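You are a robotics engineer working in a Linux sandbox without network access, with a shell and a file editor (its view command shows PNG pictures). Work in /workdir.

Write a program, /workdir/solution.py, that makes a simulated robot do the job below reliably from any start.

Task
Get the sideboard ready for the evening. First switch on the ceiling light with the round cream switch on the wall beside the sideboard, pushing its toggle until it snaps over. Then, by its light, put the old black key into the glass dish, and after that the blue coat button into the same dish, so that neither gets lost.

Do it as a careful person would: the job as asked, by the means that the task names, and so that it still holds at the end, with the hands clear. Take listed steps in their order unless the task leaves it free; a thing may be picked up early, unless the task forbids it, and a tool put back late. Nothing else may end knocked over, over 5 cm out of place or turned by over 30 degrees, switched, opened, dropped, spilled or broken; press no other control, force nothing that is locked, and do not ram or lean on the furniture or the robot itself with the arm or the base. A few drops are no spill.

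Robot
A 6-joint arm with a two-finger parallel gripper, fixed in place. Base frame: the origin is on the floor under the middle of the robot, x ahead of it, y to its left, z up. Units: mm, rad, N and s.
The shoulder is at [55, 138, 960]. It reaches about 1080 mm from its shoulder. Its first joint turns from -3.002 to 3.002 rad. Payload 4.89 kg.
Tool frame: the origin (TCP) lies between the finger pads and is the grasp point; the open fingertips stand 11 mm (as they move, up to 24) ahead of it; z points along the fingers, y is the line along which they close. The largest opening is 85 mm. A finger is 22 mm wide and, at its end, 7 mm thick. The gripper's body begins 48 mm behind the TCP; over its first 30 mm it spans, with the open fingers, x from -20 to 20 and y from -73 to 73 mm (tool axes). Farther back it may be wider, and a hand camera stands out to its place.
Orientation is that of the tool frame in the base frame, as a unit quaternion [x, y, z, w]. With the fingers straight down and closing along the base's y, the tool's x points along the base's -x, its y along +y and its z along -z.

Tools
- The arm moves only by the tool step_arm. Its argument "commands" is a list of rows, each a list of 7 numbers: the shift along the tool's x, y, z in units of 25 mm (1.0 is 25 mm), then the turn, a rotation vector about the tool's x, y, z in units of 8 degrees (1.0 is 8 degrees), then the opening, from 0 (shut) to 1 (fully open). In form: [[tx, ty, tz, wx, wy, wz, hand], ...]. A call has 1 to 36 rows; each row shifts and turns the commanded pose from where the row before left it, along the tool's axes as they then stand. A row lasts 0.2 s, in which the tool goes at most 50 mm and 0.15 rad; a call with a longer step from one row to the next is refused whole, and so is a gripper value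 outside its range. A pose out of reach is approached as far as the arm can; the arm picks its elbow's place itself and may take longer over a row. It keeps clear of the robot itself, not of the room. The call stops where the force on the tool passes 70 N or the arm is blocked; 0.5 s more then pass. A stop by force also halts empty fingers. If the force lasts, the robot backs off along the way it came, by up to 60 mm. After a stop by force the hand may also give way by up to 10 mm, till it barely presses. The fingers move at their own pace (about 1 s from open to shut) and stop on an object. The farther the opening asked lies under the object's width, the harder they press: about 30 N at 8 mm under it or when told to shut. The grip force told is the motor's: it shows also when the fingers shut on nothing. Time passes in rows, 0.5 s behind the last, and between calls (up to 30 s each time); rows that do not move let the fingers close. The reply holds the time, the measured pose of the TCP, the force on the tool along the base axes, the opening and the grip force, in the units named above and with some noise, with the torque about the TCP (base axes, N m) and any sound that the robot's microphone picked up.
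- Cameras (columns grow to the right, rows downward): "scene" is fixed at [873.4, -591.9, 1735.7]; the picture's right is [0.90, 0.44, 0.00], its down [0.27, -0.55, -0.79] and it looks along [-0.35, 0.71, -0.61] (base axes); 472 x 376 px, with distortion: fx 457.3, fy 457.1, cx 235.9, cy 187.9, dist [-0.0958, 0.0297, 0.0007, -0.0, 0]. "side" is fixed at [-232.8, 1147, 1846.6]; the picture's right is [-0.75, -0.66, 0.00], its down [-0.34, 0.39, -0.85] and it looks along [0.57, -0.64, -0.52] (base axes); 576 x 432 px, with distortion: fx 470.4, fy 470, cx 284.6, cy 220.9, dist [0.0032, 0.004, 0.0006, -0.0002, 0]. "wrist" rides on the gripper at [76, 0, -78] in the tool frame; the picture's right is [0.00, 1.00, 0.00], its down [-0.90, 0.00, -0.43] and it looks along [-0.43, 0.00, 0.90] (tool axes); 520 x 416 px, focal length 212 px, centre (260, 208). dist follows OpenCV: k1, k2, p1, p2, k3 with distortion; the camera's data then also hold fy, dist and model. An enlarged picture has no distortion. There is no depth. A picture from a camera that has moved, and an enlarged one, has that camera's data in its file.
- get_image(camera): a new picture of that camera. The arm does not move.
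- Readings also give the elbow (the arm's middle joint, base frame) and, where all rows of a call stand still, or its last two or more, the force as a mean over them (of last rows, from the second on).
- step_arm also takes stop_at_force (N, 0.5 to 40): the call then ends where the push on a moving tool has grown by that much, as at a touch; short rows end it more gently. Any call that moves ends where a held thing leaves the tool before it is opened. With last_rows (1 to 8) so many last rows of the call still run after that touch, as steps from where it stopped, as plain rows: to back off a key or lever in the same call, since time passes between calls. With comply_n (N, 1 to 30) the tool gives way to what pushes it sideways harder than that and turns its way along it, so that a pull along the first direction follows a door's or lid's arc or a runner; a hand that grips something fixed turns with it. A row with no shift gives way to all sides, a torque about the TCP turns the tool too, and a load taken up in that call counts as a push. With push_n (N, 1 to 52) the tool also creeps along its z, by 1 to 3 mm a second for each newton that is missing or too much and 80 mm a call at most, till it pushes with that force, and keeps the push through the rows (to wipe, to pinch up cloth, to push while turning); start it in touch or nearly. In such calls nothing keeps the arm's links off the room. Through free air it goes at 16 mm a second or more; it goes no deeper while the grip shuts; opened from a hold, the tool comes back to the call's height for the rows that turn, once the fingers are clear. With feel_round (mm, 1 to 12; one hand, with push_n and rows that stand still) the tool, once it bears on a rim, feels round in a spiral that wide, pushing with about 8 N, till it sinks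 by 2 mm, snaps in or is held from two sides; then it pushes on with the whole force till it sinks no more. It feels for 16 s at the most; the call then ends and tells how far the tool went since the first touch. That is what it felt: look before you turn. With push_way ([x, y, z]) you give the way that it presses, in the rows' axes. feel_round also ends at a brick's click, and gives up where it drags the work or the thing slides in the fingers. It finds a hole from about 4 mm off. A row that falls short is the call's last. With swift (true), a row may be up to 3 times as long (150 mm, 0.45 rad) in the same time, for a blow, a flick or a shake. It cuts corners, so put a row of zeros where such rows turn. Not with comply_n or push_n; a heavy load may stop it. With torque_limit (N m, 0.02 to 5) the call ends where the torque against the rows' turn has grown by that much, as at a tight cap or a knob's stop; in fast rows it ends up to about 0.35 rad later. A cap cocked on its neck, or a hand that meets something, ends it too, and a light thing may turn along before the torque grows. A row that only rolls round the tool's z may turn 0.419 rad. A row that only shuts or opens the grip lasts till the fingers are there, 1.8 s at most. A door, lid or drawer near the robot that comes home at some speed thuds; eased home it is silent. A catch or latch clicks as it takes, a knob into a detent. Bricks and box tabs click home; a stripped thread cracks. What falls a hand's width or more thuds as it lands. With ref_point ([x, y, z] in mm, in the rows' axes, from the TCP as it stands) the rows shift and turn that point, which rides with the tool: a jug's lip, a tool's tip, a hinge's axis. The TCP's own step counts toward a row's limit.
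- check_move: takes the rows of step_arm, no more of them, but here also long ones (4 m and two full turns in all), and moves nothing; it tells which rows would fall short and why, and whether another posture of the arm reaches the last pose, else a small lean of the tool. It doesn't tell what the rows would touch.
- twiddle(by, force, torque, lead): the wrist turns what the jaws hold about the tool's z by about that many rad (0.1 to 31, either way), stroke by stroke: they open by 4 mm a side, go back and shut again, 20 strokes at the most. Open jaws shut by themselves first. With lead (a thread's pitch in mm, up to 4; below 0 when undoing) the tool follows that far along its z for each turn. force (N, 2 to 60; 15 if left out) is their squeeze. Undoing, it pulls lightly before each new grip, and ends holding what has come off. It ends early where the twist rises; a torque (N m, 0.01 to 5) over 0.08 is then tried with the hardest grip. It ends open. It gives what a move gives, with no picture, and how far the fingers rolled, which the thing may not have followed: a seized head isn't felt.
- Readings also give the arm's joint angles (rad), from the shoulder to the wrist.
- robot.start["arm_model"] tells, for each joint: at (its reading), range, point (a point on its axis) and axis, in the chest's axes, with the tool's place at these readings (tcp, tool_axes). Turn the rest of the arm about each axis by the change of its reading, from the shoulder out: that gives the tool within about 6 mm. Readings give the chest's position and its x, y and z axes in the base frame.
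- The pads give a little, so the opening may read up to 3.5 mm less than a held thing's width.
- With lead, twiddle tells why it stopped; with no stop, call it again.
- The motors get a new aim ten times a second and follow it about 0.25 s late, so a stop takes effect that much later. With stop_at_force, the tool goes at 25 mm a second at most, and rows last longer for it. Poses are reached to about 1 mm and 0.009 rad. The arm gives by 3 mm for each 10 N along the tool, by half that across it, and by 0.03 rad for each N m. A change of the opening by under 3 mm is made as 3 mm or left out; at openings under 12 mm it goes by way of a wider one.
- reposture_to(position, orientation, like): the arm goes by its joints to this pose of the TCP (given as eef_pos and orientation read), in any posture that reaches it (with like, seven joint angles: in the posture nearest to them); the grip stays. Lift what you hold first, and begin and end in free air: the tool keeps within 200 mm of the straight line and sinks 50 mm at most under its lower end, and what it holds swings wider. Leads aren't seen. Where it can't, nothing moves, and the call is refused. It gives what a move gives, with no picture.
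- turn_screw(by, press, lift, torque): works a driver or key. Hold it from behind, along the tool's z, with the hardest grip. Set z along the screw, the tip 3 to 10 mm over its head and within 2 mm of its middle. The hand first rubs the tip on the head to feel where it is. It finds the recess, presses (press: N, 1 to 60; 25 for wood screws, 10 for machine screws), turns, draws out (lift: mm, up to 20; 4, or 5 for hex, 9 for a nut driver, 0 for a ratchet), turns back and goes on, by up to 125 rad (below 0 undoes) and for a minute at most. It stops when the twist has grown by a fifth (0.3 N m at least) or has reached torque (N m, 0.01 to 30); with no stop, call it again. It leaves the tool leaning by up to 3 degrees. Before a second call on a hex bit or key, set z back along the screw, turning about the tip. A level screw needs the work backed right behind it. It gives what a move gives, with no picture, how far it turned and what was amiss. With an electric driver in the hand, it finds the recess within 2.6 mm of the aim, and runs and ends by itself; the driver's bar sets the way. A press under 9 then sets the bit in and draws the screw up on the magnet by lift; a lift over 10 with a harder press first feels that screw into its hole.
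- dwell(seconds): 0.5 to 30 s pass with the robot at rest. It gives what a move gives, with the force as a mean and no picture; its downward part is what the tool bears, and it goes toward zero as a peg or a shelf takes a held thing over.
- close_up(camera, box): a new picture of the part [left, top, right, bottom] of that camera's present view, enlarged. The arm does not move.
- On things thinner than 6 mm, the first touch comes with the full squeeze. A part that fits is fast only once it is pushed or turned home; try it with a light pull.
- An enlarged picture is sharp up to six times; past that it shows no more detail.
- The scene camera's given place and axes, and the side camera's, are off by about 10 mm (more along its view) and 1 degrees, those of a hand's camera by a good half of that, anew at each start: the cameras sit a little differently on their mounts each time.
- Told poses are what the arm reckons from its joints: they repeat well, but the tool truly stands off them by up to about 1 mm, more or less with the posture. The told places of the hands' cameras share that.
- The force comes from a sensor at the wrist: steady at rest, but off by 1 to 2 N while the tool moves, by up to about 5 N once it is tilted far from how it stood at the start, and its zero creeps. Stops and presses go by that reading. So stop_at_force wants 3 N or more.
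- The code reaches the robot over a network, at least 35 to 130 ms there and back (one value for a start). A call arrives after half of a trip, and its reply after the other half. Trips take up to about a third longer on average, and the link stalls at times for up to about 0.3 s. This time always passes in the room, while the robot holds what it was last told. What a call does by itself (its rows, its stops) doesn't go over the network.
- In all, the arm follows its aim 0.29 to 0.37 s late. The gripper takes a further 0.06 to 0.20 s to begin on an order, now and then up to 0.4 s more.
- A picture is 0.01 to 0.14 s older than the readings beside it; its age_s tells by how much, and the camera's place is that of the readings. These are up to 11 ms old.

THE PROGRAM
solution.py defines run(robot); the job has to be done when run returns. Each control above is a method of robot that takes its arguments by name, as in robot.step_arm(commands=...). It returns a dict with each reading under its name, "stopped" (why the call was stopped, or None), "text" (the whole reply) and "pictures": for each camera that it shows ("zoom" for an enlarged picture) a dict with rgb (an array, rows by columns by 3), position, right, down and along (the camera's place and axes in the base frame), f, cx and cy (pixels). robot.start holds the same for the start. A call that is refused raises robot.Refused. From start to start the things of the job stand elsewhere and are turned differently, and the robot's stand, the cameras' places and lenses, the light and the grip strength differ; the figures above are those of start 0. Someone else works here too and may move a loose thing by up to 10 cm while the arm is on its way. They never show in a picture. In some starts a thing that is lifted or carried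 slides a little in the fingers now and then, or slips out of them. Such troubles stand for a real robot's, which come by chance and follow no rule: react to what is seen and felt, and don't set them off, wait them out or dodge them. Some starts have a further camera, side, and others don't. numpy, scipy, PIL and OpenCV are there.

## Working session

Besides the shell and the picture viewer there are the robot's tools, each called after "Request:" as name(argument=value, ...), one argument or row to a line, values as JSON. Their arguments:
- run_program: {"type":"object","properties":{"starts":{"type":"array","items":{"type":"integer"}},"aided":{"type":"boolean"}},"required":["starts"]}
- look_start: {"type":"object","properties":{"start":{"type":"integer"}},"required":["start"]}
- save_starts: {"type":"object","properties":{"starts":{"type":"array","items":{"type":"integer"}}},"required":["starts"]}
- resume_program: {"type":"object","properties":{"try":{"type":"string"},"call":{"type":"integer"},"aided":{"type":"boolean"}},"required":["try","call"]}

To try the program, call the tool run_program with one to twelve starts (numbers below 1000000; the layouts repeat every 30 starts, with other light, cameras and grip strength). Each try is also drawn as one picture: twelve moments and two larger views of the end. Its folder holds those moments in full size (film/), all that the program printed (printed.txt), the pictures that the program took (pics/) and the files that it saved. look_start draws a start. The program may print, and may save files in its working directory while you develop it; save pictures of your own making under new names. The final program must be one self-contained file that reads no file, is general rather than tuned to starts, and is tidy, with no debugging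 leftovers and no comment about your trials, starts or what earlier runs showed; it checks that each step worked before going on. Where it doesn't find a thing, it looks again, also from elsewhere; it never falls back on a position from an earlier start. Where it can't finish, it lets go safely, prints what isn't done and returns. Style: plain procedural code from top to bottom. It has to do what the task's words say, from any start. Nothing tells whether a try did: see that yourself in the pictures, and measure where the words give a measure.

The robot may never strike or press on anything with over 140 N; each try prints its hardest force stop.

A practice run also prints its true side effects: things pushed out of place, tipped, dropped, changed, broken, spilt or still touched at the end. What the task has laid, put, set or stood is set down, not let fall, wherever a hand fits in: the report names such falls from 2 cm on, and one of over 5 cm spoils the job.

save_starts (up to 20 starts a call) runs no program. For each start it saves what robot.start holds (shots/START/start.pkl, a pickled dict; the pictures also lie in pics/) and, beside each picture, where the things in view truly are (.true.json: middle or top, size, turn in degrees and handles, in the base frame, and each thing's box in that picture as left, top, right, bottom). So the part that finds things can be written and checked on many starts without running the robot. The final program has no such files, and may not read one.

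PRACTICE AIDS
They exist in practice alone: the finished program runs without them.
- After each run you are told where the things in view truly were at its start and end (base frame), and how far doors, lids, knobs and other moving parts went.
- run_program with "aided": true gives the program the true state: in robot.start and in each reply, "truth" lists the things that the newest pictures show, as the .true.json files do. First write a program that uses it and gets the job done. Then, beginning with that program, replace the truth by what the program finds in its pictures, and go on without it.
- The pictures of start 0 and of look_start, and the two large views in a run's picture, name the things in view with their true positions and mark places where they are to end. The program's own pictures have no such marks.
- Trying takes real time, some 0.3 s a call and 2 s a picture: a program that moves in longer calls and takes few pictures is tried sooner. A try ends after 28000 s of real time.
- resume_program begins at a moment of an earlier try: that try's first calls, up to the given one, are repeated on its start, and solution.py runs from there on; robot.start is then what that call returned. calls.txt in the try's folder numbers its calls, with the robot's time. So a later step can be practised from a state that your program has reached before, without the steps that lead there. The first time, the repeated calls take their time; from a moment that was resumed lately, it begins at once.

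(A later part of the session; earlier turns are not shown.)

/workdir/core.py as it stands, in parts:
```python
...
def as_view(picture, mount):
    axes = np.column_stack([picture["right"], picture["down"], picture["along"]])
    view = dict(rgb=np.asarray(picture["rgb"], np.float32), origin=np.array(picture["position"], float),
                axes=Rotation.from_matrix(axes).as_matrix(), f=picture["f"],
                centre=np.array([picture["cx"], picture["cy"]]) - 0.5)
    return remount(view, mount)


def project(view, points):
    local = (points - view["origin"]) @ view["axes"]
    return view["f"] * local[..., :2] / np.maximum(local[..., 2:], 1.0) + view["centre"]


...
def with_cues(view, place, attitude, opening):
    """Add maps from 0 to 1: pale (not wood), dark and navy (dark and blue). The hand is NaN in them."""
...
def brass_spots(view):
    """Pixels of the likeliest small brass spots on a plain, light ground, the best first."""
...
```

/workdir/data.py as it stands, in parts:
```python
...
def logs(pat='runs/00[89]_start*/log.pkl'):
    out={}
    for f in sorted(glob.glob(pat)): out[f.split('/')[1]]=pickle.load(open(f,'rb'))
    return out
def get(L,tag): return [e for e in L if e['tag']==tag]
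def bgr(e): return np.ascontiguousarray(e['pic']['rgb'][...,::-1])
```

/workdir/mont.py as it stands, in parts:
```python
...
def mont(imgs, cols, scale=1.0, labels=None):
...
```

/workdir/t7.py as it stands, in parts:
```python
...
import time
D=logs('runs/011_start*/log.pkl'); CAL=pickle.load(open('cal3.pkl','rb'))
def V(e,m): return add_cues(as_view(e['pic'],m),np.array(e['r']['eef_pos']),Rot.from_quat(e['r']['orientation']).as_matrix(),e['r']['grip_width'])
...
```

```bash
cd /workdir && cat core.py
```

```text
"""Switch on the ceiling light, then lay the key and the coat button in the glass dish.

Everything is found with the wrist camera. Lengths are in mm and angles in rad. The dict `job`
holds the robot, its last reply and what has been measured so far.
"""
import itertools

import cv2
import numpy as np
from scipy.optimize import least_squares, minimize
from scipy.spatial.transform import Rotation

UP = np.array([0.0, 0.0, 1.0])
OPEN = 85.0
SHOULDER = np.array([60.0, 0.0, 960.0])  # where the arm's first two axes cross
ARM_SPAN = 808.0                         # from there to the wrist, with the elbow nearly straight
DISH_RADIUS, DISH_HEIGHT = 65.0, 41.0
TALL = 160.0                             # height allowed for anything that is not seen to be lower
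CELL = 4.0                               # pitch of the map of obstacles
GOOD_MATCH = 0.42


# ---------------------------------------------------------------- geometry

def facing(yaw, lean=0.0):
    """Tool attitude: fingers down, then swung by `lean` towards the direction `yaw`."""
    return Rotation.from_euler("yz", [np.pi - lean, yaw]).as_matrix()


def bearing(place):
    return np.arctan2(place[1] - SHOULDER[1], place[0] - SHOULDER[0])


def wrapped(angle, half=np.pi):
    return (angle + half) % (2 * half) - half


def stretch(place, attitude):
    """Distance from the shoulder to the wrist that a tool pose (or a stack of them) calls for."""
    along = attitude[..., 2]
    wrist = place - 242 * along - SHOULDER
    swing = np.arctan2(wrist[..., 1], wrist[..., 0]) - np.arcsin(134 / np.hypot(wrist[..., 0], wrist[..., 1]))
    side = np.stack([-np.sin(swing), np.cos(swing), 0 * swing], -1)
    link = np.cross(along, side)
    return np.linalg.norm(wrist - 134 * side - 100 * link / np.linalg.norm(link, axis=-1, keepdims=True), axis=-1)


def within_reach(place, attitude):
    """The attitude, leaned outward just enough for the arm to reach the place."""
    hinge = np.array([np.sin(bearing(place)), -np.cos(bearing(place)), 0.0])
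    for lean in np.radians(range(50)):
        leaned = Rotation.from_rotvec(hinge * lean).as_matrix() @ attitude
        if stretch(place, leaned) < ARM_SPAN:
            break
    return leaned


def fingertip(opening):
    """How far the fingertips stand ahead of the TCP."""
    return np.sqrt(57 ** 2 - (opening / 2 - 6) ** 2) - 32.7


def hand_parts(opening):
    """Corners, in the tool frame, of convex pieces that cover fingers, links and palm."""
    def section(half, inner, outer, z):
        return [(x, y, z) for x in (-half, half) for y in (inner, outer)]
    tip, gap = fingertip(opening), opening / 2
    finger = np.array(section(11, gap, gap + 7, tip) + section(13, gap, gap + 18, tip - 38))
    links = np.array(section(18, gap + 2, gap + 24, tip - 40) + section(20, 5, max(62, gap + 31), -52)
                     + section(20, 0, 68, -70))
    palm = np.array(section(32, -35, 35, -62) + section(32, -35, 35, -70))
    return [finger, finger * [1, -1, 1], links, links * [1, -1, 1], palm]


def hand_points(opening):
    """Points of the hand, its body and its camera that could meet something first."""
    body = [(x, y, -68) for x in (-45, 60, 105) for y in (-35, 0, 35)]
    return np.vstack(hand_parts(opening) + [body])


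def plane(centre, half, height, pitch):
    """A level grid of points."""
    x, y = np.meshgrid(*(np.arange(c - h, c + h, pitch) for c, h in zip(centre, half)), indexing="ij")
    return np.dstack([x, y, np.full_like(x, height)])


# ---------------------------------------------------------------- what the things look like

def stencil(covers):
    """Points and weights that measure the contrast between the inside of an outline and its fringe."""
    grid = plane((0.5, 0.5), (80, 80), 0.0, 1.0)
    body = covers(grid[..., 0], grid[..., 1])
    inside = body & (cv2.distanceTransform(body.astype(np.uint8), cv2.DIST_L2, 5) < 12)
    fringe = ~body & (cv2.distanceTransform((~body).astype(np.uint8), cv2.DIST_L2, 5) < 7)
    weights = inside / inside.sum() - fringe / fringe.sum()
    return grid[inside | fringe], weights[inside | fringe]


def key_outline(x, y):
    bow = abs(np.hypot(x + 36, y) - 13.2) < 3
    shank = (abs(y) < 3.4) & (x > -22) & (x < 54)
    bit = (abs(x - 42.5) < 9) & (abs(y - 8) < 7.5)
    return bow | shank | bit


KEY = dict(name="key", cue="dark", stencil=stencil(key_outline), width=32.0, thickness=9.0,
           turns=Rotation.from_euler("xz", list(itertools.product((0, 180), range(0, 360, 6))), True).as_matrix())
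BUTTON = dict(name="button", cue="navy", stencil=stencil(lambda x, y: np.hypot(x, y) < 14), width=28.0,
              thickness=5.0, turns=[np.eye(3)])
DISH = dict(name="dish", cue="pale", stencil=stencil(lambda x, y: np.hypot(x, y) < DISH_RADIUS), turns=[np.eye(3)])


# ---------------------------------------------------------------- moving

def tool_pose(job):
    reply = job["reply"]
    return np.array(reply["eef_pos"], float), Rotation.from_quat(reply["orientation"]).as_matrix()


def between(start, goal, count):
    """count + 1 evenly spaced poses from one (place, attitude) to another."""
    spin = Rotation.from_matrix(start[1].T @ goal[1]).as_rotvec()
    return [(start[0] + (goal[0] - start[0]) * share, start[1] @ Rotation.from_rotvec(spin * share).as_matrix())
            for share in np.linspace(0, 1, count + 1)]


def move(job, place, attitude, stride=40.0, **options):
    """Move the tool straight to a pose. Returns why the robot stopped on the way, or None."""
    start = tool_pose(job)
    spin = Rotation.from_matrix(start[1].T @ attitude).as_rotvec()
    count = 1 + int(max(np.linalg.norm(place - start[0]) / stride, np.linalg.norm(spin) / 0.14))
    rows = [np.r_[axes.T @ (place - start[0]) / count / 25, np.degrees(spin) / count / 8,
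                  job["opening"] / OPEN].tolist() for _, axes in between(start, (place, attitude), count)[:-1]]
    for first in range(0, count, 36):
        job["reply"] = job["robot"].step_arm(commands=rows[first:first + 36], **options)
        if job["reply"]["stopped"]:
            break
    return job["reply"]["stopped"]


def go(job, place, attitude, **options):
    """Move through free air, and insist on arriving."""
    stopped = move(job, place, attitude, **options)
    if stopped or np.linalg.norm(tool_pose(job)[0] - place) > 8:
        raise RuntimeError(stopped or "the arm did not get to where it was sent")


def feel(job, shift, force):
    """Shift the tool slowly until it touches something."""
    place, attitude = tool_pose(job)
    move(job, place + shift, attitude, stride=3.0, stop_at_force=force)


def set_opening(job, opening):
    if opening != job["opening"]:
        job["opening"] = opening
        job["reply"] = job["robot"].step_arm(commands=[[0, 0, 0, 0, 0, 0, opening / OPEN]] * 3)


def holds(job, thing):
    return abs(job["reply"]["grip_width"] - thing["width"]) < 5 and job["reply"]["grip_force"] > 5


def aloft(job, place):
    """A place over the given one that is clear of tall things below and of the wall shelf above."""
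    return np.array([min(place[0], job["switch"][0] - 255), place[1], job["top"] + TALL + 25])


def rise(job):
    """Draw the hand straight up, then out from under the shelf to the height for travelling."""
    place, attitude = tool_pose(job)
    if job["top"] is not None and place[2] < aloft(job, place)[2] - 10:
        for stop in (np.array([*place[:2], max(place[2], job["top"] + 105)]), aloft(job, place)):
            move(job, stop, within_reach(stop, attitude), stride=25.0)


# ---------------------------------------------------------------- pictures

def remount(view, mount):
    """The view with its camera shifted and turned, in its own axes, by the six numbers of `mount`."""
    return dict(view, origin=view["origin"] + view["axes"] @ mount[:3],
                axes=view["axes"] @ Rotation.from_rotvec(mount[3:]).as_matrix())


def as_view(picture, mount):
    axes = np.column_stack([picture["right"], picture["down"], picture["along"]])
    view = dict(rgb=np.asarray(picture["rgb"], np.float32), origin=np.array(picture["position"], float),
                axes=Rotation.from_matrix(axes).as_matrix(), f=picture["f"],
                centre=np.array([picture["cx"], picture["cy"]]) - 0.5)
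    return remount(view, mount)


def project(view, points):
    local = (points - view["origin"]) @ view["axes"]
    return view["f"] * local[..., :2] / np.maximum(local[..., 2:], 1.0) + view["centre"]


def disc(radius):
    return cv2.getStructuringElement(cv2.MORPH_ELLIPSE, (2 * radius + 1, 2 * radius + 1))


def with_cues(view, place, attitude, opening):
    """Add maps from 0 to 1: pale (not wood), dark and navy (dark and blue). The hand is NaN in them."""
    hand = np.zeros(view["rgb"].shape[:2], np.uint8)
    for part in hand_parts(opening):
        pixels = project(view, place + part @ attitude.T).round().astype(np.int32)
        cv2.fillConvexPoly(hand, cv2.convexHull(pixels), 1)
    hand = cv2.dilate(hand, disc(3)) > 0
    red, green, blue = cv2.split(cv2.GaussianBlur(view["rgb"], (0, 0), 0.7) + 4)
    redness = np.log(red / green) - 0.5 * np.log(green / blue)  # little changed by a warm or cold cast
    wood = max(np.percentile(redness[~hand], 85), 0.1)
    pale = np.clip((0.72 - redness / wood) / 0.35, 0, 1)
    warmth = np.maximum(red - 0.6 * blue, 1)                    # stays low in bluish highlights
    around = cv2.morphologyEx(warmth, cv2.MORPH_CLOSE, np.ones((51, 51), np.uint8))
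    dark = np.clip((0.6 - warmth / around) / 0.35, 0, 1)
    navy = dark * np.clip((np.log(blue / red) + 0.15) / 0.2, 0, 1)
    cues = dict(pale=pale, dark=dark, navy=navy)
    return dict(view, **{name: np.where(hand, np.nan, cue).astype(np.float32) for name, cue in cues.items()})


def look(job):
    """Let the arm settle and take a picture."""
    job["reply"] = job["robot"].dwell(seconds=0.5)
    view = as_view(job["robot"].get_image(camera="wrist")["pictures"]["wrist"], job["mount"])
    return with_cues(view, *tool_pose(job), job["reply"]["grip_width"])


def enlarge(job, pixel, half):
    """An enlarged picture of the present view, `half` pixels to each side of a pixel."""
    reach = np.array([half, 0.8 * half])
    middle = np.clip(pixel, reach, [520, 416] - reach)
    box = [int(edge) for edge in (*(middle - reach), *(middle + reach))]
    return as_view(job["robot"].close_up(camera="wrist", box=box)["pictures"]["zoom"], job["mount"])


# ---------------------------------------------------------------- the light switch

def brass_spots(view):
    """Pixels of the likeliest small brass spots on a plain, light ground, the best first."""
    ground = cv2.medianBlur(view["rgb"].astype(np.uint8), 31).astype(np.float32)
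    relief = np.log((view["rgb"] + 8) / (ground + 8))
    brass = cv2.GaussianBlur(np.minimum(-relief[..., 2], 2 * (relief[..., 0] - relief[..., 2])), (0, 0), 1.3)
    clutter = cv2.medianBlur(np.clip(255 * abs(relief[..., 1]), 0, 255).astype(np.uint8), 31) / 255
    score = (brass - clutter) * ground[..., 2] * np.isfinite(view["dark"])
    rows, columns = np.nonzero(score == cv2.dilate(score, disc(15)))
    return np.column_stack([columns, rows])[np.argsort(-score[rows, columns])[:3]]


def toggle_in(view):
    """The toggle's ball in an enlarged picture, as the widest circle in a compact brass patch; or None."""
    relief = np.log(cv2.GaussianBlur(view["rgb"], (0, 0), 1) + 8)
    relief -= np.median(relief, (0, 1))
    yellow = relief[..., 0] - relief[..., 2]
    patches = ((relief[..., 2] < -0.6) | (yellow > 0.25)).astype(np.uint8)
    outlines = cv2.findContours(patches, cv2.RETR_EXTERNAL, cv2.CHAIN_APPROX_NONE)[0]
    for outline in sorted(outlines, key=cv2.contourArea, reverse=True)[:8]:
        patch = cv2.drawContours(np.zeros_like(patches), [outline], 0, 1, -1)
        depth = cv2.distanceTransform(patch, cv2.DIST_L2, cv2.DIST_MASK_PRECISE)
        inside = patch > 0
        compact = depth.max() > 6 and inside.sum() < 8 * depth.max() ** 2
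        if compact and np.median(yellow[inside]) > 0.3 and np.median(relief[inside, 2]) < -0.5:
            pixel = np.argwhere(depth > 0.9 * depth.max()).mean(0)[::-1]
            stem = np.argwhere(inside).mean(0)[::-1] - pixel
            return dict(view=view, pixel=pixel, radius=depth.max(), stem=view["axes"][:, :2] @ stem)
    return None


def sight_toggle(job, place):
    """Look at the wall from a place. Returns the sighting of the toggle, or None."""
    go(job, np.array(place, float), facing(0, np.radians(65)))
    set_opening(job, OPEN)
    for pixel in brass_spots(look(job)):
        sighting = toggle_in(enlarge(job, pixel, 44))
        if sighting:
            return sighting
    return None


def ball_errors(sightings, ball, mount):
    """By how many milliradians each sighting misses the ball."""
    return np.ravel([1000 * (project(remount(s["view"], mount), ball) - s["pixel"]) / s["view"]["f"]
                     for s in sightings])


def triangulate(sightings):
    """Where the ball is, or None if the sightings do not agree on a ball of a toggle's size."""
    view = sightings[-1]["view"]
    fit = least_squares(lambda ball: ball_errors(sightings, ball, np.zeros(6)),
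                        view["origin"] + 300 * view["axes"][:, 2])
    radius = sightings[-1]["radius"] / view["f"] * np.linalg.norm(fit.x - view["origin"])
    return fit.x if abs(fit.fun).max() < 25 and 3 < radius < 8 else None


def fingertip_edges(view):
    """Innermost column and topmost row of the left and the right fingertip, seen against the wall."""
    grey = cv2.GaussianBlur(view["rgb"].mean(2), (0, 0), 1)
    _, labels, stats, _ = cv2.connectedComponentsWithStats((grey < 0.5 * np.median(grey)).astype(np.uint8))
    edges = []
    for border, innermost, inward in ((labels[:, :30], np.max, 0.5), (labels[:, -30:], np.min, -0.5)):
        if not border.any():
            raise RuntimeError("the fingertips do not show against the wall")
        rows, columns = np.nonzero(labels == np.bincount(border[border > 0]).argmax())
        column = innermost(columns)
        edges.append((column + inward, rows[abs(columns - column) < 35].min() - 0.5))
    return np.array(edges)


def calibrate(job, sightings, ball):
    """Fit how the camera sits on its mount to the fingertips and the ball. Returns the ball's place."""
    view = enlarge(job, (260, 280), 120)
    edges = fingertip_edges(view)
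    place, attitude = tool_pose(job)
    corners = place + np.array([(-11, -42.5, 11), (-11, 42.5, 11), (11, -46, 11), (11, 46, 11)]) @ attitude.T

    def errors(guess):
        pixels = project(remount(view, guess[:6]), corners)
        tips = np.r_[pixels[:2, 0] - edges[:, 0], pixels[2:, 1] - edges[:, 1]] * 700 / view["f"]
        return np.r_[ball_errors(sightings, guess[6:], guess[:6]), tips, guess[:3] / 10, guess[3:6] / 0.012]

    fit = least_squares(errors, np.r_[np.zeros(6), ball], x_scale="jac")
    if abs(fit.fun).max() > 6:
        raise RuntimeError("the camera's pictures do not agree with each other")
< truncated lines 324-378 >
...------------------------------------------------- finding things on the sideboard

def sample(views, cue, points):
    """A cue at a grid of points, one layer per view; NaN where that view does not show the point."""
    return np.array([cv2.remap(view[cue], project(view, points).astype(np.float32), None, cv2.INTER_LINEAR,
                               borderValue=np.nan) for view in views])


def blend(layers):
    """Halfway between the mean and the least of the layers, so that what all views agree on stands out."""
    mean = np.nansum(layers, 0) / np.maximum(np.isfinite(layers).sum(0), 1)
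    return ((mean + np.fmin(mean, np.fmin.reduce(layers))) / 2).astype(np.float32)


def refine(views, thing, place, axes):
    """Fit a thing's outline to the views. Its height and tilt are fitted only with several views."""
    points, weights = thing["stencil"]
    stereo, oblong = len(views) > 1, len(thing["turns"]) > 1
    steps = np.diag([2, 2, 4, 0, 0.1, 0.03])[[True, True, stereo, False, stereo and oblong, oblong]]

    def pose(amounts):
        change = amounts @ steps
        return place + change[:3], axes @ Rotation.from_rotvec(change[3:]).as_matrix()

    def misfit(amounts):
        middle, turned = pose(amounts)
        return -blend(sample(views, thing["cue"], (middle + points @ turned.T)[None]))[0] @ weights

    simplex = np.vstack([np.zeros(len(steps)), np.eye(len(steps))])
    best = minimize(misfit, simplex[0], method="Nelder-Mead",
                    options=dict(initial_simplex=simplex, xatol=0.05, fatol=0.001))
    middle, turned = pose(best.x)
    return dict(place=middle, axes=turned, score=-best.fun)


def find(views, thing, centre, half, heights):
    """Search a rectangle at several heights for a thing. Returns its place and axes, or None."""
    points, weights = thing["stencil"]
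    size = 2 * np.ceil(np.linalg.norm(points, axis=1).max() / 2) + 1
    bins = np.arange(-size, size + 1, 2)
    kernels = [np.histogram2d(*(points @ axes.T)[:, :2].T, bins, weights=weights)[0] for axes in thing["turns"]]
    starts = []
    for height in heights:
        grid = plane(centre, half, height, 2.0)
        picture = blend(sample(views, thing["cue"], grid))
        scores = np.array([cv2.filter2D(picture, -1, kernel, borderType=cv2.BORDER_CONSTANT) for kernel in kernels])
        which, row, column = np.unravel_index(scores.argmax(), scores.shape)
        starts.append((scores.max(), grid[row, column], thing["turns"][which]))
    starts.sort(key=lambda start: -start[0])
    best = max((refine(views, thing, place, axes) for _, place, axes in starts[:4]), key=lambda fit: fit["score"])
    return best if best["score"] > GOOD_MATCH else None


def find_loose(job, views, thing, centre, half):
    """Find the key or the button, which may lie on the top, on another thing or in the dish."""
    lowest = job["top"] + thing["thickness"] / 2
    found = find(views, thing, centre, half, lowest + np.arange(0, DISH_HEIGHT + 5, 7))
    if found:
        found["place"][2] = max(found["place"][2], lowest)
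    return found


def map_obstacles(job, views):
    """Map the heights of what else stands on the top, with a sloping margin round each thing."""
    grid = plane(*job["region"], job["top"], CELL)
    layers = sample(views, "pale", grid)
    wood = cv2.morphologyEx((np.fmax.reduce(layers) < 0.5).astype(np.uint8), cv2.MORPH_OPEN, disc(1))
    outline = max(cv2.findContours(wood, cv2.RETR_EXTERNAL, cv2.CHAIN_APPROX_NONE)[0], key=cv2.contourArea)
    board = cv2.fillConvexPoly(np.zeros_like(wood), cv2.boxPoints(cv2.minAreaRect(outline)).astype(np.int32), 1)
    covered = cv2.erode(board, disc(3)) & (np.fmin.reduce(layers) > 0.5)
    covered[np.linalg.norm((grid - job["dish"])[..., :2], axis=2) < DISH_RADIUS + 3] = 0
    count, labels = cv2.connectedComponents(cv2.morphologyEx(cv2.morphologyEx(covered, cv2.MORPH_OPEN, disc(4)),
                                                             cv2.MORPH_CLOSE, disc(4)))
    job["obstacles"] = np.zeros(wood.shape)
    for label in range(1, count):
        footprint = labels == label
        for height in np.arange(8, TALL + 1, 4):  # up to where some view sees wood through the footprint
            if np.mean(np.fmin.reduce(sample(views, "pale", grid[footprint][None] + height * UP)) < 0.5) > 0.2:
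                break
        distance = CELL * cv2.distanceTransform((~footprint).astype(np.uint8), cv2.DIST_L2, 5)
        job["obstacles"] = np.maximum(job["obstacles"], height - 8 * np.maximum(distance - CELL, 0))


def ground(job, points):
    """The height of whatever lies under each point: the top, an obstacle or the dish."""
    centre, half = job["region"]
    cells = np.clip(np.rint((points[..., :2] - centre + half) / CELL), 0, np.array(job["obstacles"].shape) - 1)
    radius = np.linalg.norm((points - job["dish"])[..., :2], axis=-1)
    dish = np.interp(radius, DISH_RADIUS + np.array([-25, -12, -4, 4, 9]), [5, 16, DISH_HEIGHT, DISH_HEIGHT, 0])
    return job["top"] + np.maximum(job["obstacles"][cells[..., 0].astype(int), cells[..., 1].astype(int)], dish)


def survey(job, round_number):
    """Look over the whole sideboard, each round from other places; find the dish and map the rest."""
    rise(job)
    back, aside = ((0, 0), (60, 70), (25, -70))[round_number % 3]
    stops = [np.array([job["switch"][0] - 325 - back, job["switch"][1] + along + aside, 1130])
             for along in (310, 480, 650, 820)]
    views = []
    for stop in stops if tool_pose(job)[0][1] < np.mean(stops, 0)[1] else stops[::-1]:
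        go(job, stop, within_reach(stop, facing(bearing(stop) / 3, np.radians(10))))
        views.append(look(job))
    job["region"] = job["switch"][:2] + [-230, 620], np.array([300, 520])
    dish = find(views, DISH, *job["region"], np.arange(700.0, 1000.0, 10))
    if dish is None:
        raise RuntimeError("the dish was not found")
    job["dish"], job["top"] = dish["place"], dish["place"][2] - DISH_HEIGHT
    map_obstacles(job, views)
    job["survey"] = views


def inspect(job, thing, place, round_number):
    """Look at a place from two sides. Returns the thing if it is there, and keeps the dish up to date."""
    rise(job)
    yaw = bearing(place) + (0, -0.5, 0.5)[round_number % 3]
    views = []
    for side in (-55, 55):
        stop = aloft(job, place + facing(yaw) @ [0, side, 0])
        go(job, stop, within_reach(stop, facing(yaw)))
        views.append(look(job))
    if np.linalg.norm((place - job["dish"])[:2]) < DISH_RADIUS:
        dish = refine(views, DISH, job["dish"], np.eye(3))
        if dish["score"] < GOOD_MATCH:
            return None
        job["dish"] = dish["place"]
    found = find_loose(job, views, thing, place[:2], (100, 100))
    return found if found and np.linalg.norm((found["place"] - place)[:2]) < 50 else None


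def in_dish(job, found):
    offset = found["place"] - job["dish"]
    return np.linalg.norm(offset[:2]) < DISH_RADIUS - 22 and offset[2] < -6


# ---------------------------------------------------------------- picking up and laying down

def plan_grip(job, thing, found, opening):
    """The pose for gripping, as upright and as central as the reach and the things around allow."""
    middle, length = found["place"], found["axes"][:, 0]
    if thing is KEY:
        yaws, shifts = np.arctan2(length[1], length[0]) + np.array([0, np.pi]), (0, -9, 9, -18, 18)
    else:
        yaws, shifts = bearing(middle) + np.radians(range(-120, 121, 15)), (0,)
    cross, along = (grid.ravel() for grid in np.meshgrid(np.arange(-12, 13), np.arange(-30, 31, 2)))
    leans = Rotation.from_rotvec(np.radians(np.column_stack([cross, along, 0 * cross]))).as_matrix()
    options = []
    for yaw, shift in itertools.product(yaws, shifts):
        swivel = np.degrees(wrapped(yaw - bearing(middle)))
        if abs(swivel) > 140:  # past the last joint's range
            continue
        attitudes = facing(yaw) @ leans
        points = np.einsum("nij,kj->nki", attitudes, hand_points(opening))
        places = middle + shift * length - fingertip(opening) * attitudes[..., 2]
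        places[:, 2] = (middle + shift * length)[2] - thing["thickness"] / 2 - points[..., 2].min(1)
        points += places[:, None]
        clash = np.maximum(ground(job, points) - points[..., 2] - 2, 0).max(1)
        costs = (along ** 2 + 8 * cross ** 2 + 0.3 * shift ** 2 + 0.005 * swivel ** 2 + 60 * clash
                 + 500 * np.maximum(stretch(places, attitudes) - ARM_SPAN, 0))
        best = costs.argmin()
        options.append((costs[best], places[best], attitudes[best]))
    return min(options, key=lambda option: option[0])[1:]


def pick_up(job, thing, found):
    """Grip the thing. Returns its place and axes in the tool frame."""
    opening = thing["width"] + 16
    place, attitude = plan_grip(job, thing, found, opening)
    set_opening(job, opening)
    for stop in (aloft(job, place), np.array([*place[:2], job["top"] + 110]), place + 40 * UP):
        go(job, stop, within_reach(stop, attitude), **({} if stop[2] > job["top"] + TALL else dict(stop_at_force=5)))
    seen = refine([look(job)], thing, found["place"], found["axes"])
    if seen["score"] < GOOD_MATCH or np.linalg.norm(seen["place"] - found["place"]) > 6:
        raise RuntimeError(f"the {thing['name']} is no longer where it was")
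    place, attitude = plan_grip(job, thing, seen, opening)
    go(job, place + 20 * UP, attitude, stride=10.0, stop_at_force=5)
    feel(job, -26 * UP, 4)
    if tool_pose(job)[0][2] > place[2] + thing["thickness"] + 3:
        raise RuntimeError(f"the hand met something before it got to the {thing['name']}")
    place, attitude = tool_pose(job)
    set_opening(job, 0.0)
    if not holds(job, thing):
        set_opening(job, opening)
        raise RuntimeError(f"the fingers did not close on the {thing['name']}")
    offset, length = attitude.T @ (seen["place"] - place), attitude.T @ seen["axes"][:, 0]
    tilt = np.arctan(-length[2] / length[0]) if thing is KEY else 0.0
    return offset * [1, 0, 1], Rotation.from_euler("y", tilt).as_matrix()  # the jaws centre and align it


def plan_laying(job, thing, grip):
    """The tool pose that holds the thing level over its spot in the dish, at the height of the rim."""
    spot, held_yaw = job["dish"].copy(), np.arctan2(*-tool_pose(job)[1][1::-1, 0])
    swivel = wrapped(held_yaw - bearing(tool_pose(job)[0]))
    yaw = bearing(spot) + swivel / 2
    if thing is BUTTON:  # beside the key, on the roomier side, with the jaws along it
        length = job["key"]["axes"][:, 0]
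        yaw += wrapped(np.arctan2(length[1], length[0]) + np.pi / 2 - yaw, np.pi / 2)
        away = -facing(yaw)[:, 0]
        key_offset = (job["key"]["place"] - spot) @ away
        side = 1 if key_offset < 2 else -1
        spot += away * side * max(side * key_offset + (KEY["width"] + BUTTON["width"]) / 2 + 3, 10)
    attitude = facing(yaw) @ grip[1].T
    return spot - attitude @ grip[0], attitude


def carry(job, thing, grip, place, attitude):
    """Take the thing, as low as is safe, to just over a pose."""
    outline = grip[0] + (thing["stencil"][0][::25] + thing["thickness"] / 2 * UP) @ grip[1].T
    points = np.vstack([hand_points(thing["width"]), outline])
    start, lifted = tool_pose(job)
    lifted = within_reach(start + 55 * UP, lifted)
    height = 0.0
    for stop, axes in between((start * [1, 1, 0], lifted), (place * [1, 1, 0], attitude), 30):
        swept = stop + points @ axes.T
        height = max(height, (np.maximum(ground(job, swept), job["dish"][2]) - swept[:, 2]).max() + 9)
    start[2] = max(start[2], height)
    go(job, start, within_reach(start, lifted), stride=15.0)
    go(job, np.array([*place[:2], height]), attitude, stride=25.0)


def lay_down(job, thing, grip):
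    """Carry the thing over the dish, lower it until it touches and let go. Returns where that was."""
    for round_number in range(4):
        place, attitude = plan_laying(job, thing, grip)
        carry(job, thing, grip, place, attitude)
        dish = find([look(job)], DISH, job["dish"][:2], (180, 180), [job["dish"][2]])
        if not holds(job, thing):
            raise RuntimeError(f"the {thing['name']} slipped out of the fingers")
        before = job["dish"]
        if dish and np.linalg.norm(dish["place"] - before) < 8:
            feel(job, (place[2] - DISH_HEIGHT - tool_pose(job)[0][2]) * UP, 3)
            here, attitude = tool_pose(job)
            if here[2] < place[2] or not holds(job, thing):
                set_opening(job, thing["width"] + 10)
                return here + attitude @ grip[0]
        if dish:
            job["dish"] = dish["place"]
        else:
            survey(job, round_number)
        if "key" in job:
            job["key"]["place"] = job["key"]["place"] + job["dish"] - before
    raise RuntimeError(f"the {thing['name']} could not be lowered into the dish")


def let_go(job, thing):
    """Set down the thing if it is still held, and take the hand clear."""
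    job["reply"] = job["robot"].dwell(seconds=0.5)
    if job["top"] is not None and holds(job, thing):
        feel(job, (job["top"] - tool_pose(job)[0][2]) * UP, 3)
        set_opening(job, thing["width"] + 10)
    rise(job)
    set_opening(job, OPEN)


def put_in_dish(job, thing):
    """Find the thing and move it until it is seen to lie in the dish."""
    for round_number in range(8):
        try:
            if round_number or "survey" not in job:
                survey(job, round_number)
            found = find_loose(job, job["survey"], thing, *job["region"])
            found = found and inspect(job, thing, found["place"], round_number)
            if not found:
                raise RuntimeError(f"the {thing['name']} was not found")
            if not in_dish(job, found):
                spot = lay_down(job, thing, pick_up(job, thing, found))
                let_go(job, thing)
                found = inspect(job, thing, spot, round_number)
            if found and in_dish(job, found):
                job[thing["name"]] = found
                return
            print(f"Trying again: the {thing['name']} is not seen in the dish.")
        except RuntimeError as error:
            print(f"Trying again: {error}.")
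            let_go(job, thing)
    raise RuntimeError(f"the {thing['name']} could not be put into the dish")


def run(robot):
    job = dict(robot=robot, reply=robot.start, opening=OPEN, mount=np.zeros(6), top=None)
    to_do = ["switch on the light", "put the key into the dish", "put the button into the dish"]
    thing = KEY
    try:
        switch_on(job)
        to_do.pop(0)
        for thing in (KEY, BUTTON):
            put_in_dish(job, thing)
            to_do.pop(0)
        print("Done: the light is on, and the key and the button lie in the dish.")
    except (RuntimeError, robot.Refused) as error:
        let_go(job, thing)
        print(f"Not done: {'; '.join(to_do)} ({error}).")
```

```bash
cd /workdir && cat harness.txt && cat t12.py && cat data.py && cat mont.py && ls runs | tail -30
```

```text
# ======== practice harness (not part of the final program)
import pickle as _pk, sys as _sys, traceback as _tb
np.set_printoptions(precision=1, suppress=True, linewidth=200)
_LOG=[]; _T={}; _F=[None]
def _p(*a): print(*a,file=_F[0],flush=True)
class _R:
    def __init__(s,r): s.r=r; s.start=r.start; s.Refused=r.Refused; s.last=r.start; s.n=0; s.note(r.start)
    def note(s,x):
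        for t in x.get('truth',[]): _T[t['name']]=t
    def __getattr__(s,n):
        def f(**k):
            x=getattr(s.r,n)(**k); s.note(x); s.n+=1
            who=[fr.name for fr in _tb.extract_stack()[:-1] if fr.name not in('run','_run','<module>','move','go','w','look')][-2:]
            if n in('get_image','close_up'):
                _LOG.append(dict(tag=' '.join(who),pic=list(x['pictures'].values())[0],truth=dict(_T),n=s.n,mount=_JOB[0]['mount'] if _JOB else None,r={k:v for k,v in s.last.items() if k not in('pictures','truth')}))
            else:
                s.last=x
                if n!='dwell': _p(' ',s.n,'/'.join(who),x['time'],np.array(x['eef_pos']),'w',x['grip_width'],x['grip_force'],'F',x['contact_force'],(x['stopped'] or '')[11:50],x.get('heard',''))
            return x
        return f
_JOB=[]
def _wrap(name,show):
    g=globals()[name]
    def w(*a,**k):
        if a and isinstance(a[0],dict) and 'robot' in a[0] and not _JOB: _JOB.append(a[0])
        r=g(*a,**k); show(a,r); return r
    globals()[name]=w
_N=dict(key='old key',button='coat button',dish='glass dish')
def _fit(a,r):
    th=a[1]; t=_T.get(_N[th['name']])
    if r is None: _p('FIND',th['name'],len(a[0]),'none',t and t['centre']); return
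    ax=r['axes'][:,0]
    _p('FIND',th['name'],len(a[0]),round(r['score'],2),r['place'],'yaw',round(np.degrees(np.arctan2(ax[1],ax[0]))),'tilt',round(np.degrees(np.arcsin(ax[2]))),*(('ERR',r['place']-t['centre']-[0,0,21 if th is DISH else .5],t['yaw'],t['tilt']) if t else ()))
_wrap('find',_fit)
_wrap('refine',lambda a,r:_fit(a,r) if _tb.extract_stack()[-3].name in('pick_up','inspect') else None)
_wrap('sight_toggle',lambda a,r:_p('SIGHT',r and (r['pixel'],round(float(r['radius']),1),r['stem'])))
_wrap('calibrate',lambda a,r:_p('CAL',a[0]['mount'][:3],np.degrees(a[0]['mount'][3:]),r,_T.get('kitchen light switch',{}).get('pivot')))
_wrap('plan_grip',lambda a,r:_p('GRIP',r[0],'z',np.degrees(np.arcsin(r[1][2,:2])),'swivel',round(np.degrees(wrapped(np.arctan2(-r[1][1,0],-r[1][0,0])-bearing(r[0]))))))
_wrap('pick_up',lambda a,r:_p('INHAND',r[0],np.degrees(np.arcsin(r[1][0,2]))))
_wrap('map_obstacles',lambda a,r:(_p('MAP top',round(a[0]['top'],1),[(h,int((a[0]['obstacles']==h).sum())) for h in np.unique(a[0]['obstacles']).tolist() if h>0 and (a[0]['obstacles']==h).sum()>150]),_LOG[-1].update(obstacles=a[0]['obstacles'].astype(np.float32))))
_run=run
def run(robot):
    _F[0]=open('log.txt','w'); out=_sys.stdout
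    class Tee:
        def write(s,t): _F[0].write(t); out.write(t[:90])
        def flush(s): pass
    _sys.stdout=Tee()
    try: _run(_R(robot))
    finally: _sys.stdout=out; _pk.dump(_LOG,open('log.pkl','wb'))
from data import *
from core import *
print(np.allclose(facing(0.3,0.2),Rot.from_euler('z',.3).as_matrix()@Rot.from_euler('y',-.2).as_matrix()@np.diag([-1.,1,-1])))
D=logs('runs/0[01][189]_start*/log.pkl')
def V(e,m=np.zeros(6)): return with_cues(as_view(e['pic'],m),np.array(e['r']['eef_pos']),Rot.from_quat(e['r']['orientation']).as_matrix(),e['r']['grip_width'])
for k,L in D.items():
    if not isinstance(L,list) or 'tag' not in L[0] or 'kitchen light switch' not in L[0]['truth']: continue
    piv=np.array(L[0]['truth']['kitchen light switch']['pivot']); out=[]
    for e in L:
        if e['tag'] in('wall','sw1','sw2','sw3','w0','w1','w2','w3','w4','w5'):
            v=V(e); u=project(v,piv+[-19,0,9]); d=np.linalg.norm(brass_spots(v)-u,axis=1); out.append(int(d.argmin()) if d.min()<32 else 'X')
        if e['tag'] in ('sw2z','w0z','w1z','w2z','w3z','w4z','w5z'):
            t=toggle_in(as_view(e['pic'],np.zeros(6))); out.append(t and (round(float(t['radius'])),round(float(t['stem'][2]),1)))
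    print(k,out)
import pickle, glob, numpy as np, cv2
from scipy.spatial.transform import Rotation as Rot
from mont import mont
np.set_printoptions(precision=2,suppress=True,linewidth=200)
def logs(pat='runs/00[89]_start*/log.pkl'):
    out={}
    for f in sorted(glob.glob(pat)): out[f.split('/')[1]]=pickle.load(open(f,'rb'))
    return out
def get(L,tag): return [e for e in L if e['tag']==tag]
def bgr(e): return np.ascontiguousarray(e['pic']['rgb'][...,::-1])
import sys, cv2, numpy as np
def mont(imgs, cols, scale=1.0, labels=None):
    h=max(i.shape[0] for i in imgs); w=max(i.shape[1] for i in imgs)
    rows=(len(imgs)+cols-1)//cols
    M=np.zeros((rows*h,cols*w,3),np.uint8)
    for k,i in enumerate(imgs):
        if i.ndim==2: i=cv2.cvtColor(i,cv2.COLOR_GRAY2BGR)
        i=i.copy()
        if labels: cv2.putText(i,str(labels[k]),(4,16),0,0.55,(0,255,255),2)
        M[(k//cols)*h:(k//cols)*h+i.shape[0],(k%cols)*w:(k%cols)*w+i.shape[1]]=i
    return cv2.resize(M,None,fx=scale,fy=scale,interpolation=cv2.INTER_AREA if scale<1 else cv2.INTER_CUBIC)
if __name__=='__main__':
    out=sys.argv[1]; cols=int(sys.argv[2]); sc=float(sys.argv[3]); fs=sys.argv[4:]
    cv2.imwrite(out,mont([cv2.imread(f) for f in fs],cols,sc,[f.replace('/pics','').replace('.png','')[-28:] for f in fs]))
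004_start0
005_start0
006_start0
006_start26
007_start0
008_start0
008_start26
009_start1
009_start11
009_start14
009_start16
009_start18
009_start22
009_start28
009_start3
009_start4
009_start5
009_start7
009_start8
010_start4
011_start10
011_start12
011_start13
011_start15
011_start17
011_start19
011_start2
011_start20
011_start6
011_start9
```

```bash
cd /workdir && sed -n 318,382p core.py; python3 t12.py
```

```text
        return np.r_[ball_errors(sightings, guess[6:], guess[:6]), tips, guess[:3] / 10, guess[3:6] / 0.012]

    fit = least_squares(errors, np.r_[np.zeros(6), ball], x_scale="jac")
    if abs(fit.fun).max() > 6:
        raise RuntimeError("the camera's pictures do not agree with each other")
    job["mount"] = fit.x[:6]
    return fit.x[6:]


def find_switch(job, height):
    """Find the toggle from afar, then from near. Returns its ball and the last, nearest sighting."""
    sightings, ball = [], None
    for across in (-100, -230, 30, -360):
        sighting = sight_toggle(job, (470, across, height))
        if sighting:
            sightings = sightings[-1:] + [sighting]
            ball = triangulate(sightings) if len(sightings) > 1 else None
        if ball is not None:
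            break
    for offset in ((-120, -50, 20), (-110, 50, 20), (-70, 15, 10)):
        sighting = None if ball is None else sight_toggle(job, ball + offset)
        if sighting is None:
            raise RuntimeError("the light switch was not found")
        sightings.append(sighting)
        ball = triangulate(sightings)
    return calibrate(job, sightings, ball), sighting


def switch_on(job):
    """Push the toggle over with the shut fingertips and see that it has stayed there."""
    for height in (1310, 1380, 1230):
        try:
            ball, sighting = find_switch(job, height)
            break
        except RuntimeError as error:
            print(f"Looking again: {error}.")
    else:
        raise RuntimeError("the light switch could not be located")
    job["switch"] = ball
    way = np.sign(sighting["stem"][2]) * UP  # from the ball towards its pivot
    lookout, pointing = tool_pose(job)[0], facing(0, np.radians(75))
    for overlap in (7, 10, 13):
        set_opening(job, 0.0)
        start = ball + [overlap, 0, 0] - 33 * way - fingertip(0) * pointing[:, 2]
        go(job, start - [35, 0, 0], pointing)
        feel(job, [35, 0, 0], 5)
        feel(job, 40 * way, 5)
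        go(job, tool_pose(job)[0] - [35, 0, 0] - 8 * way, pointing)
        sighting = sight_toggle(job, lookout)
        if sighting:
            view = sighting["view"]
            before, after = (np.linalg.norm(project(view, ball + travel * way) - sighting["pixel"])
                             for travel in (0, 18))
            if after < before:
                go(job, ball - [320, 0, 0], facing(0, np.radians(65)))
                return
    raise RuntimeError("the toggle did not snap over")


# ---------------------------------------------------------------- finding things on the sideboard

def sample(views, cue, points):
    """A cue at a grid of points, one layer per view; NaN where that view does not show the point."""
    return np.array([cv2.remap(view[cue], project(view, points).astype(np.float32), None, cv2.INTER_LINEAR,
                               borderValue=np.nan) for view in views])
True
008_start0 ['X', 1, 0, 0]
008_start26 [2, 0, 0, 0]
009_start1 ['X', 2, 0, (10, -5.8), 0]
009_start11 ['X', 0, 0, (15, -6.6), 0]
009_start14 ['X', 1, 0, (15, -5.5), 0]
009_start16 [2, 0, 0, (15, -5.5), 0]
009_start18 ['X', 2, 0, (11, -6.0), 0]
009_start22 [2, 0, 0, (14, -5.0), 1]
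009_start28 ['X', 0, 0, (11, -5.3), 0]
009_start3 [2, 0, 0, (15, -5.3), 0]
009_start4 [2, 0, 0, (14, -6.0), 0]
009_start5 [0, 0, 1, (14, -5.0), 0]
009_start7 ['X', 1, 0, (10, -5.5), 1]
009_start8 ['X', 0, 0, (14, -5.9), 0]
011_start10 ['X', (13, -4.4), 'X', (12, -2.2), 0, (29, -11.7), 0, (29, -11.9), 0, (35, -16.6), 0, (35, 9.2)]
011_start12 [1, (14, -4.9), 2, (12, -2.6), 0, (28, -12.5), 1, (29, -12.6), 0, (34, -17.1), 0, (34, 8.3)]
011_start13 [2, (13, -4.7), 'X', (12, -2.5), 0, (29, -12.7), 0, (30, -13.7), 0, (36, -18.4), 0, (36, 7.5)]
011_start15 [2, (14, -4.9), 'X', (12, -2.7), 0, (29, -13.4), 1, (30, -14.1), 0, (36, -19.9), 0, (36, 6.7)]
011_start17 ['X', (13, -4.0), 'X', (12, -2.2), 0, (30, -11.8), 0, (30, -12.3), 0, (37, -16.6), 0, (37, 12.9)]
011_start19 ['X', (14, -4.9), 'X', (12, -3.0), 0, (29, -12.4), 0, (30, -13.3), 0, (36, -18.1), 0, (37, 8.7)]
011_start2 [2, (14, -4.3), 'X', (11, -2.9), 0, (29, -12.6), 0, (29, -13.3), 0, (35, -17.6), 0, (35, 7.4)]
011_start20 ['X', (14, -4.8), 'X', (11, -2.2), 0, (30, -12.8), 0, (30, -13.0), 0, (37, -18.0), 0, (38, 8.7)]
011_start6 [2, (14, -4.3), 2, (12, -2.3), 0, (30, -12.0), 1, (30, -12.5), 0, (36, -16.9), 0, (37, 9.6)]
011_start9 [0, (16, -4.6), 0, (14, -2.4), 0, (29, -11.9), 0, (30, -12.3), 0, (36, -16.9), 0, (36, 8.9)]
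```

```bash
cd /workdir && cat > t13.py <<'E'
from data import *
from core import *
D=logs('runs/011_start*/log.pkl')
def V(e,m=np.zeros(6)): return with_cues(as_view(e['pic'],m),np.array(e['r']['eef_pos']),Rot.from_quat(e['r']['orientation']).as_matrix(),e['r']['grip_width'])
ims=[]
for k,L in list(D.items())[:6]:
    piv=np.array(L[0]['truth']['kitchen light switch']['pivot'])
    e=get(L,'w0')[0]; v=V(e); im=bgr(e).copy()
    for i,p in enumerate(brass_spots(v)): cv2.circle(im,tuple(map(int,p)),9,(0,0,255),1); cv2.putText(im,str(i),(int(p[0])+9,int(p[1])),0,.5,(0,0,255))
    u=project(v,piv+[-19,0,9]); cv2.circle(im,tuple(map(int,u)),22,(0,255,0),1)
    ims.append(im)
cv2.imwrite('v/a.png',mont(ims,3))
E
python3 t13.py
```

```text
(no output)
```

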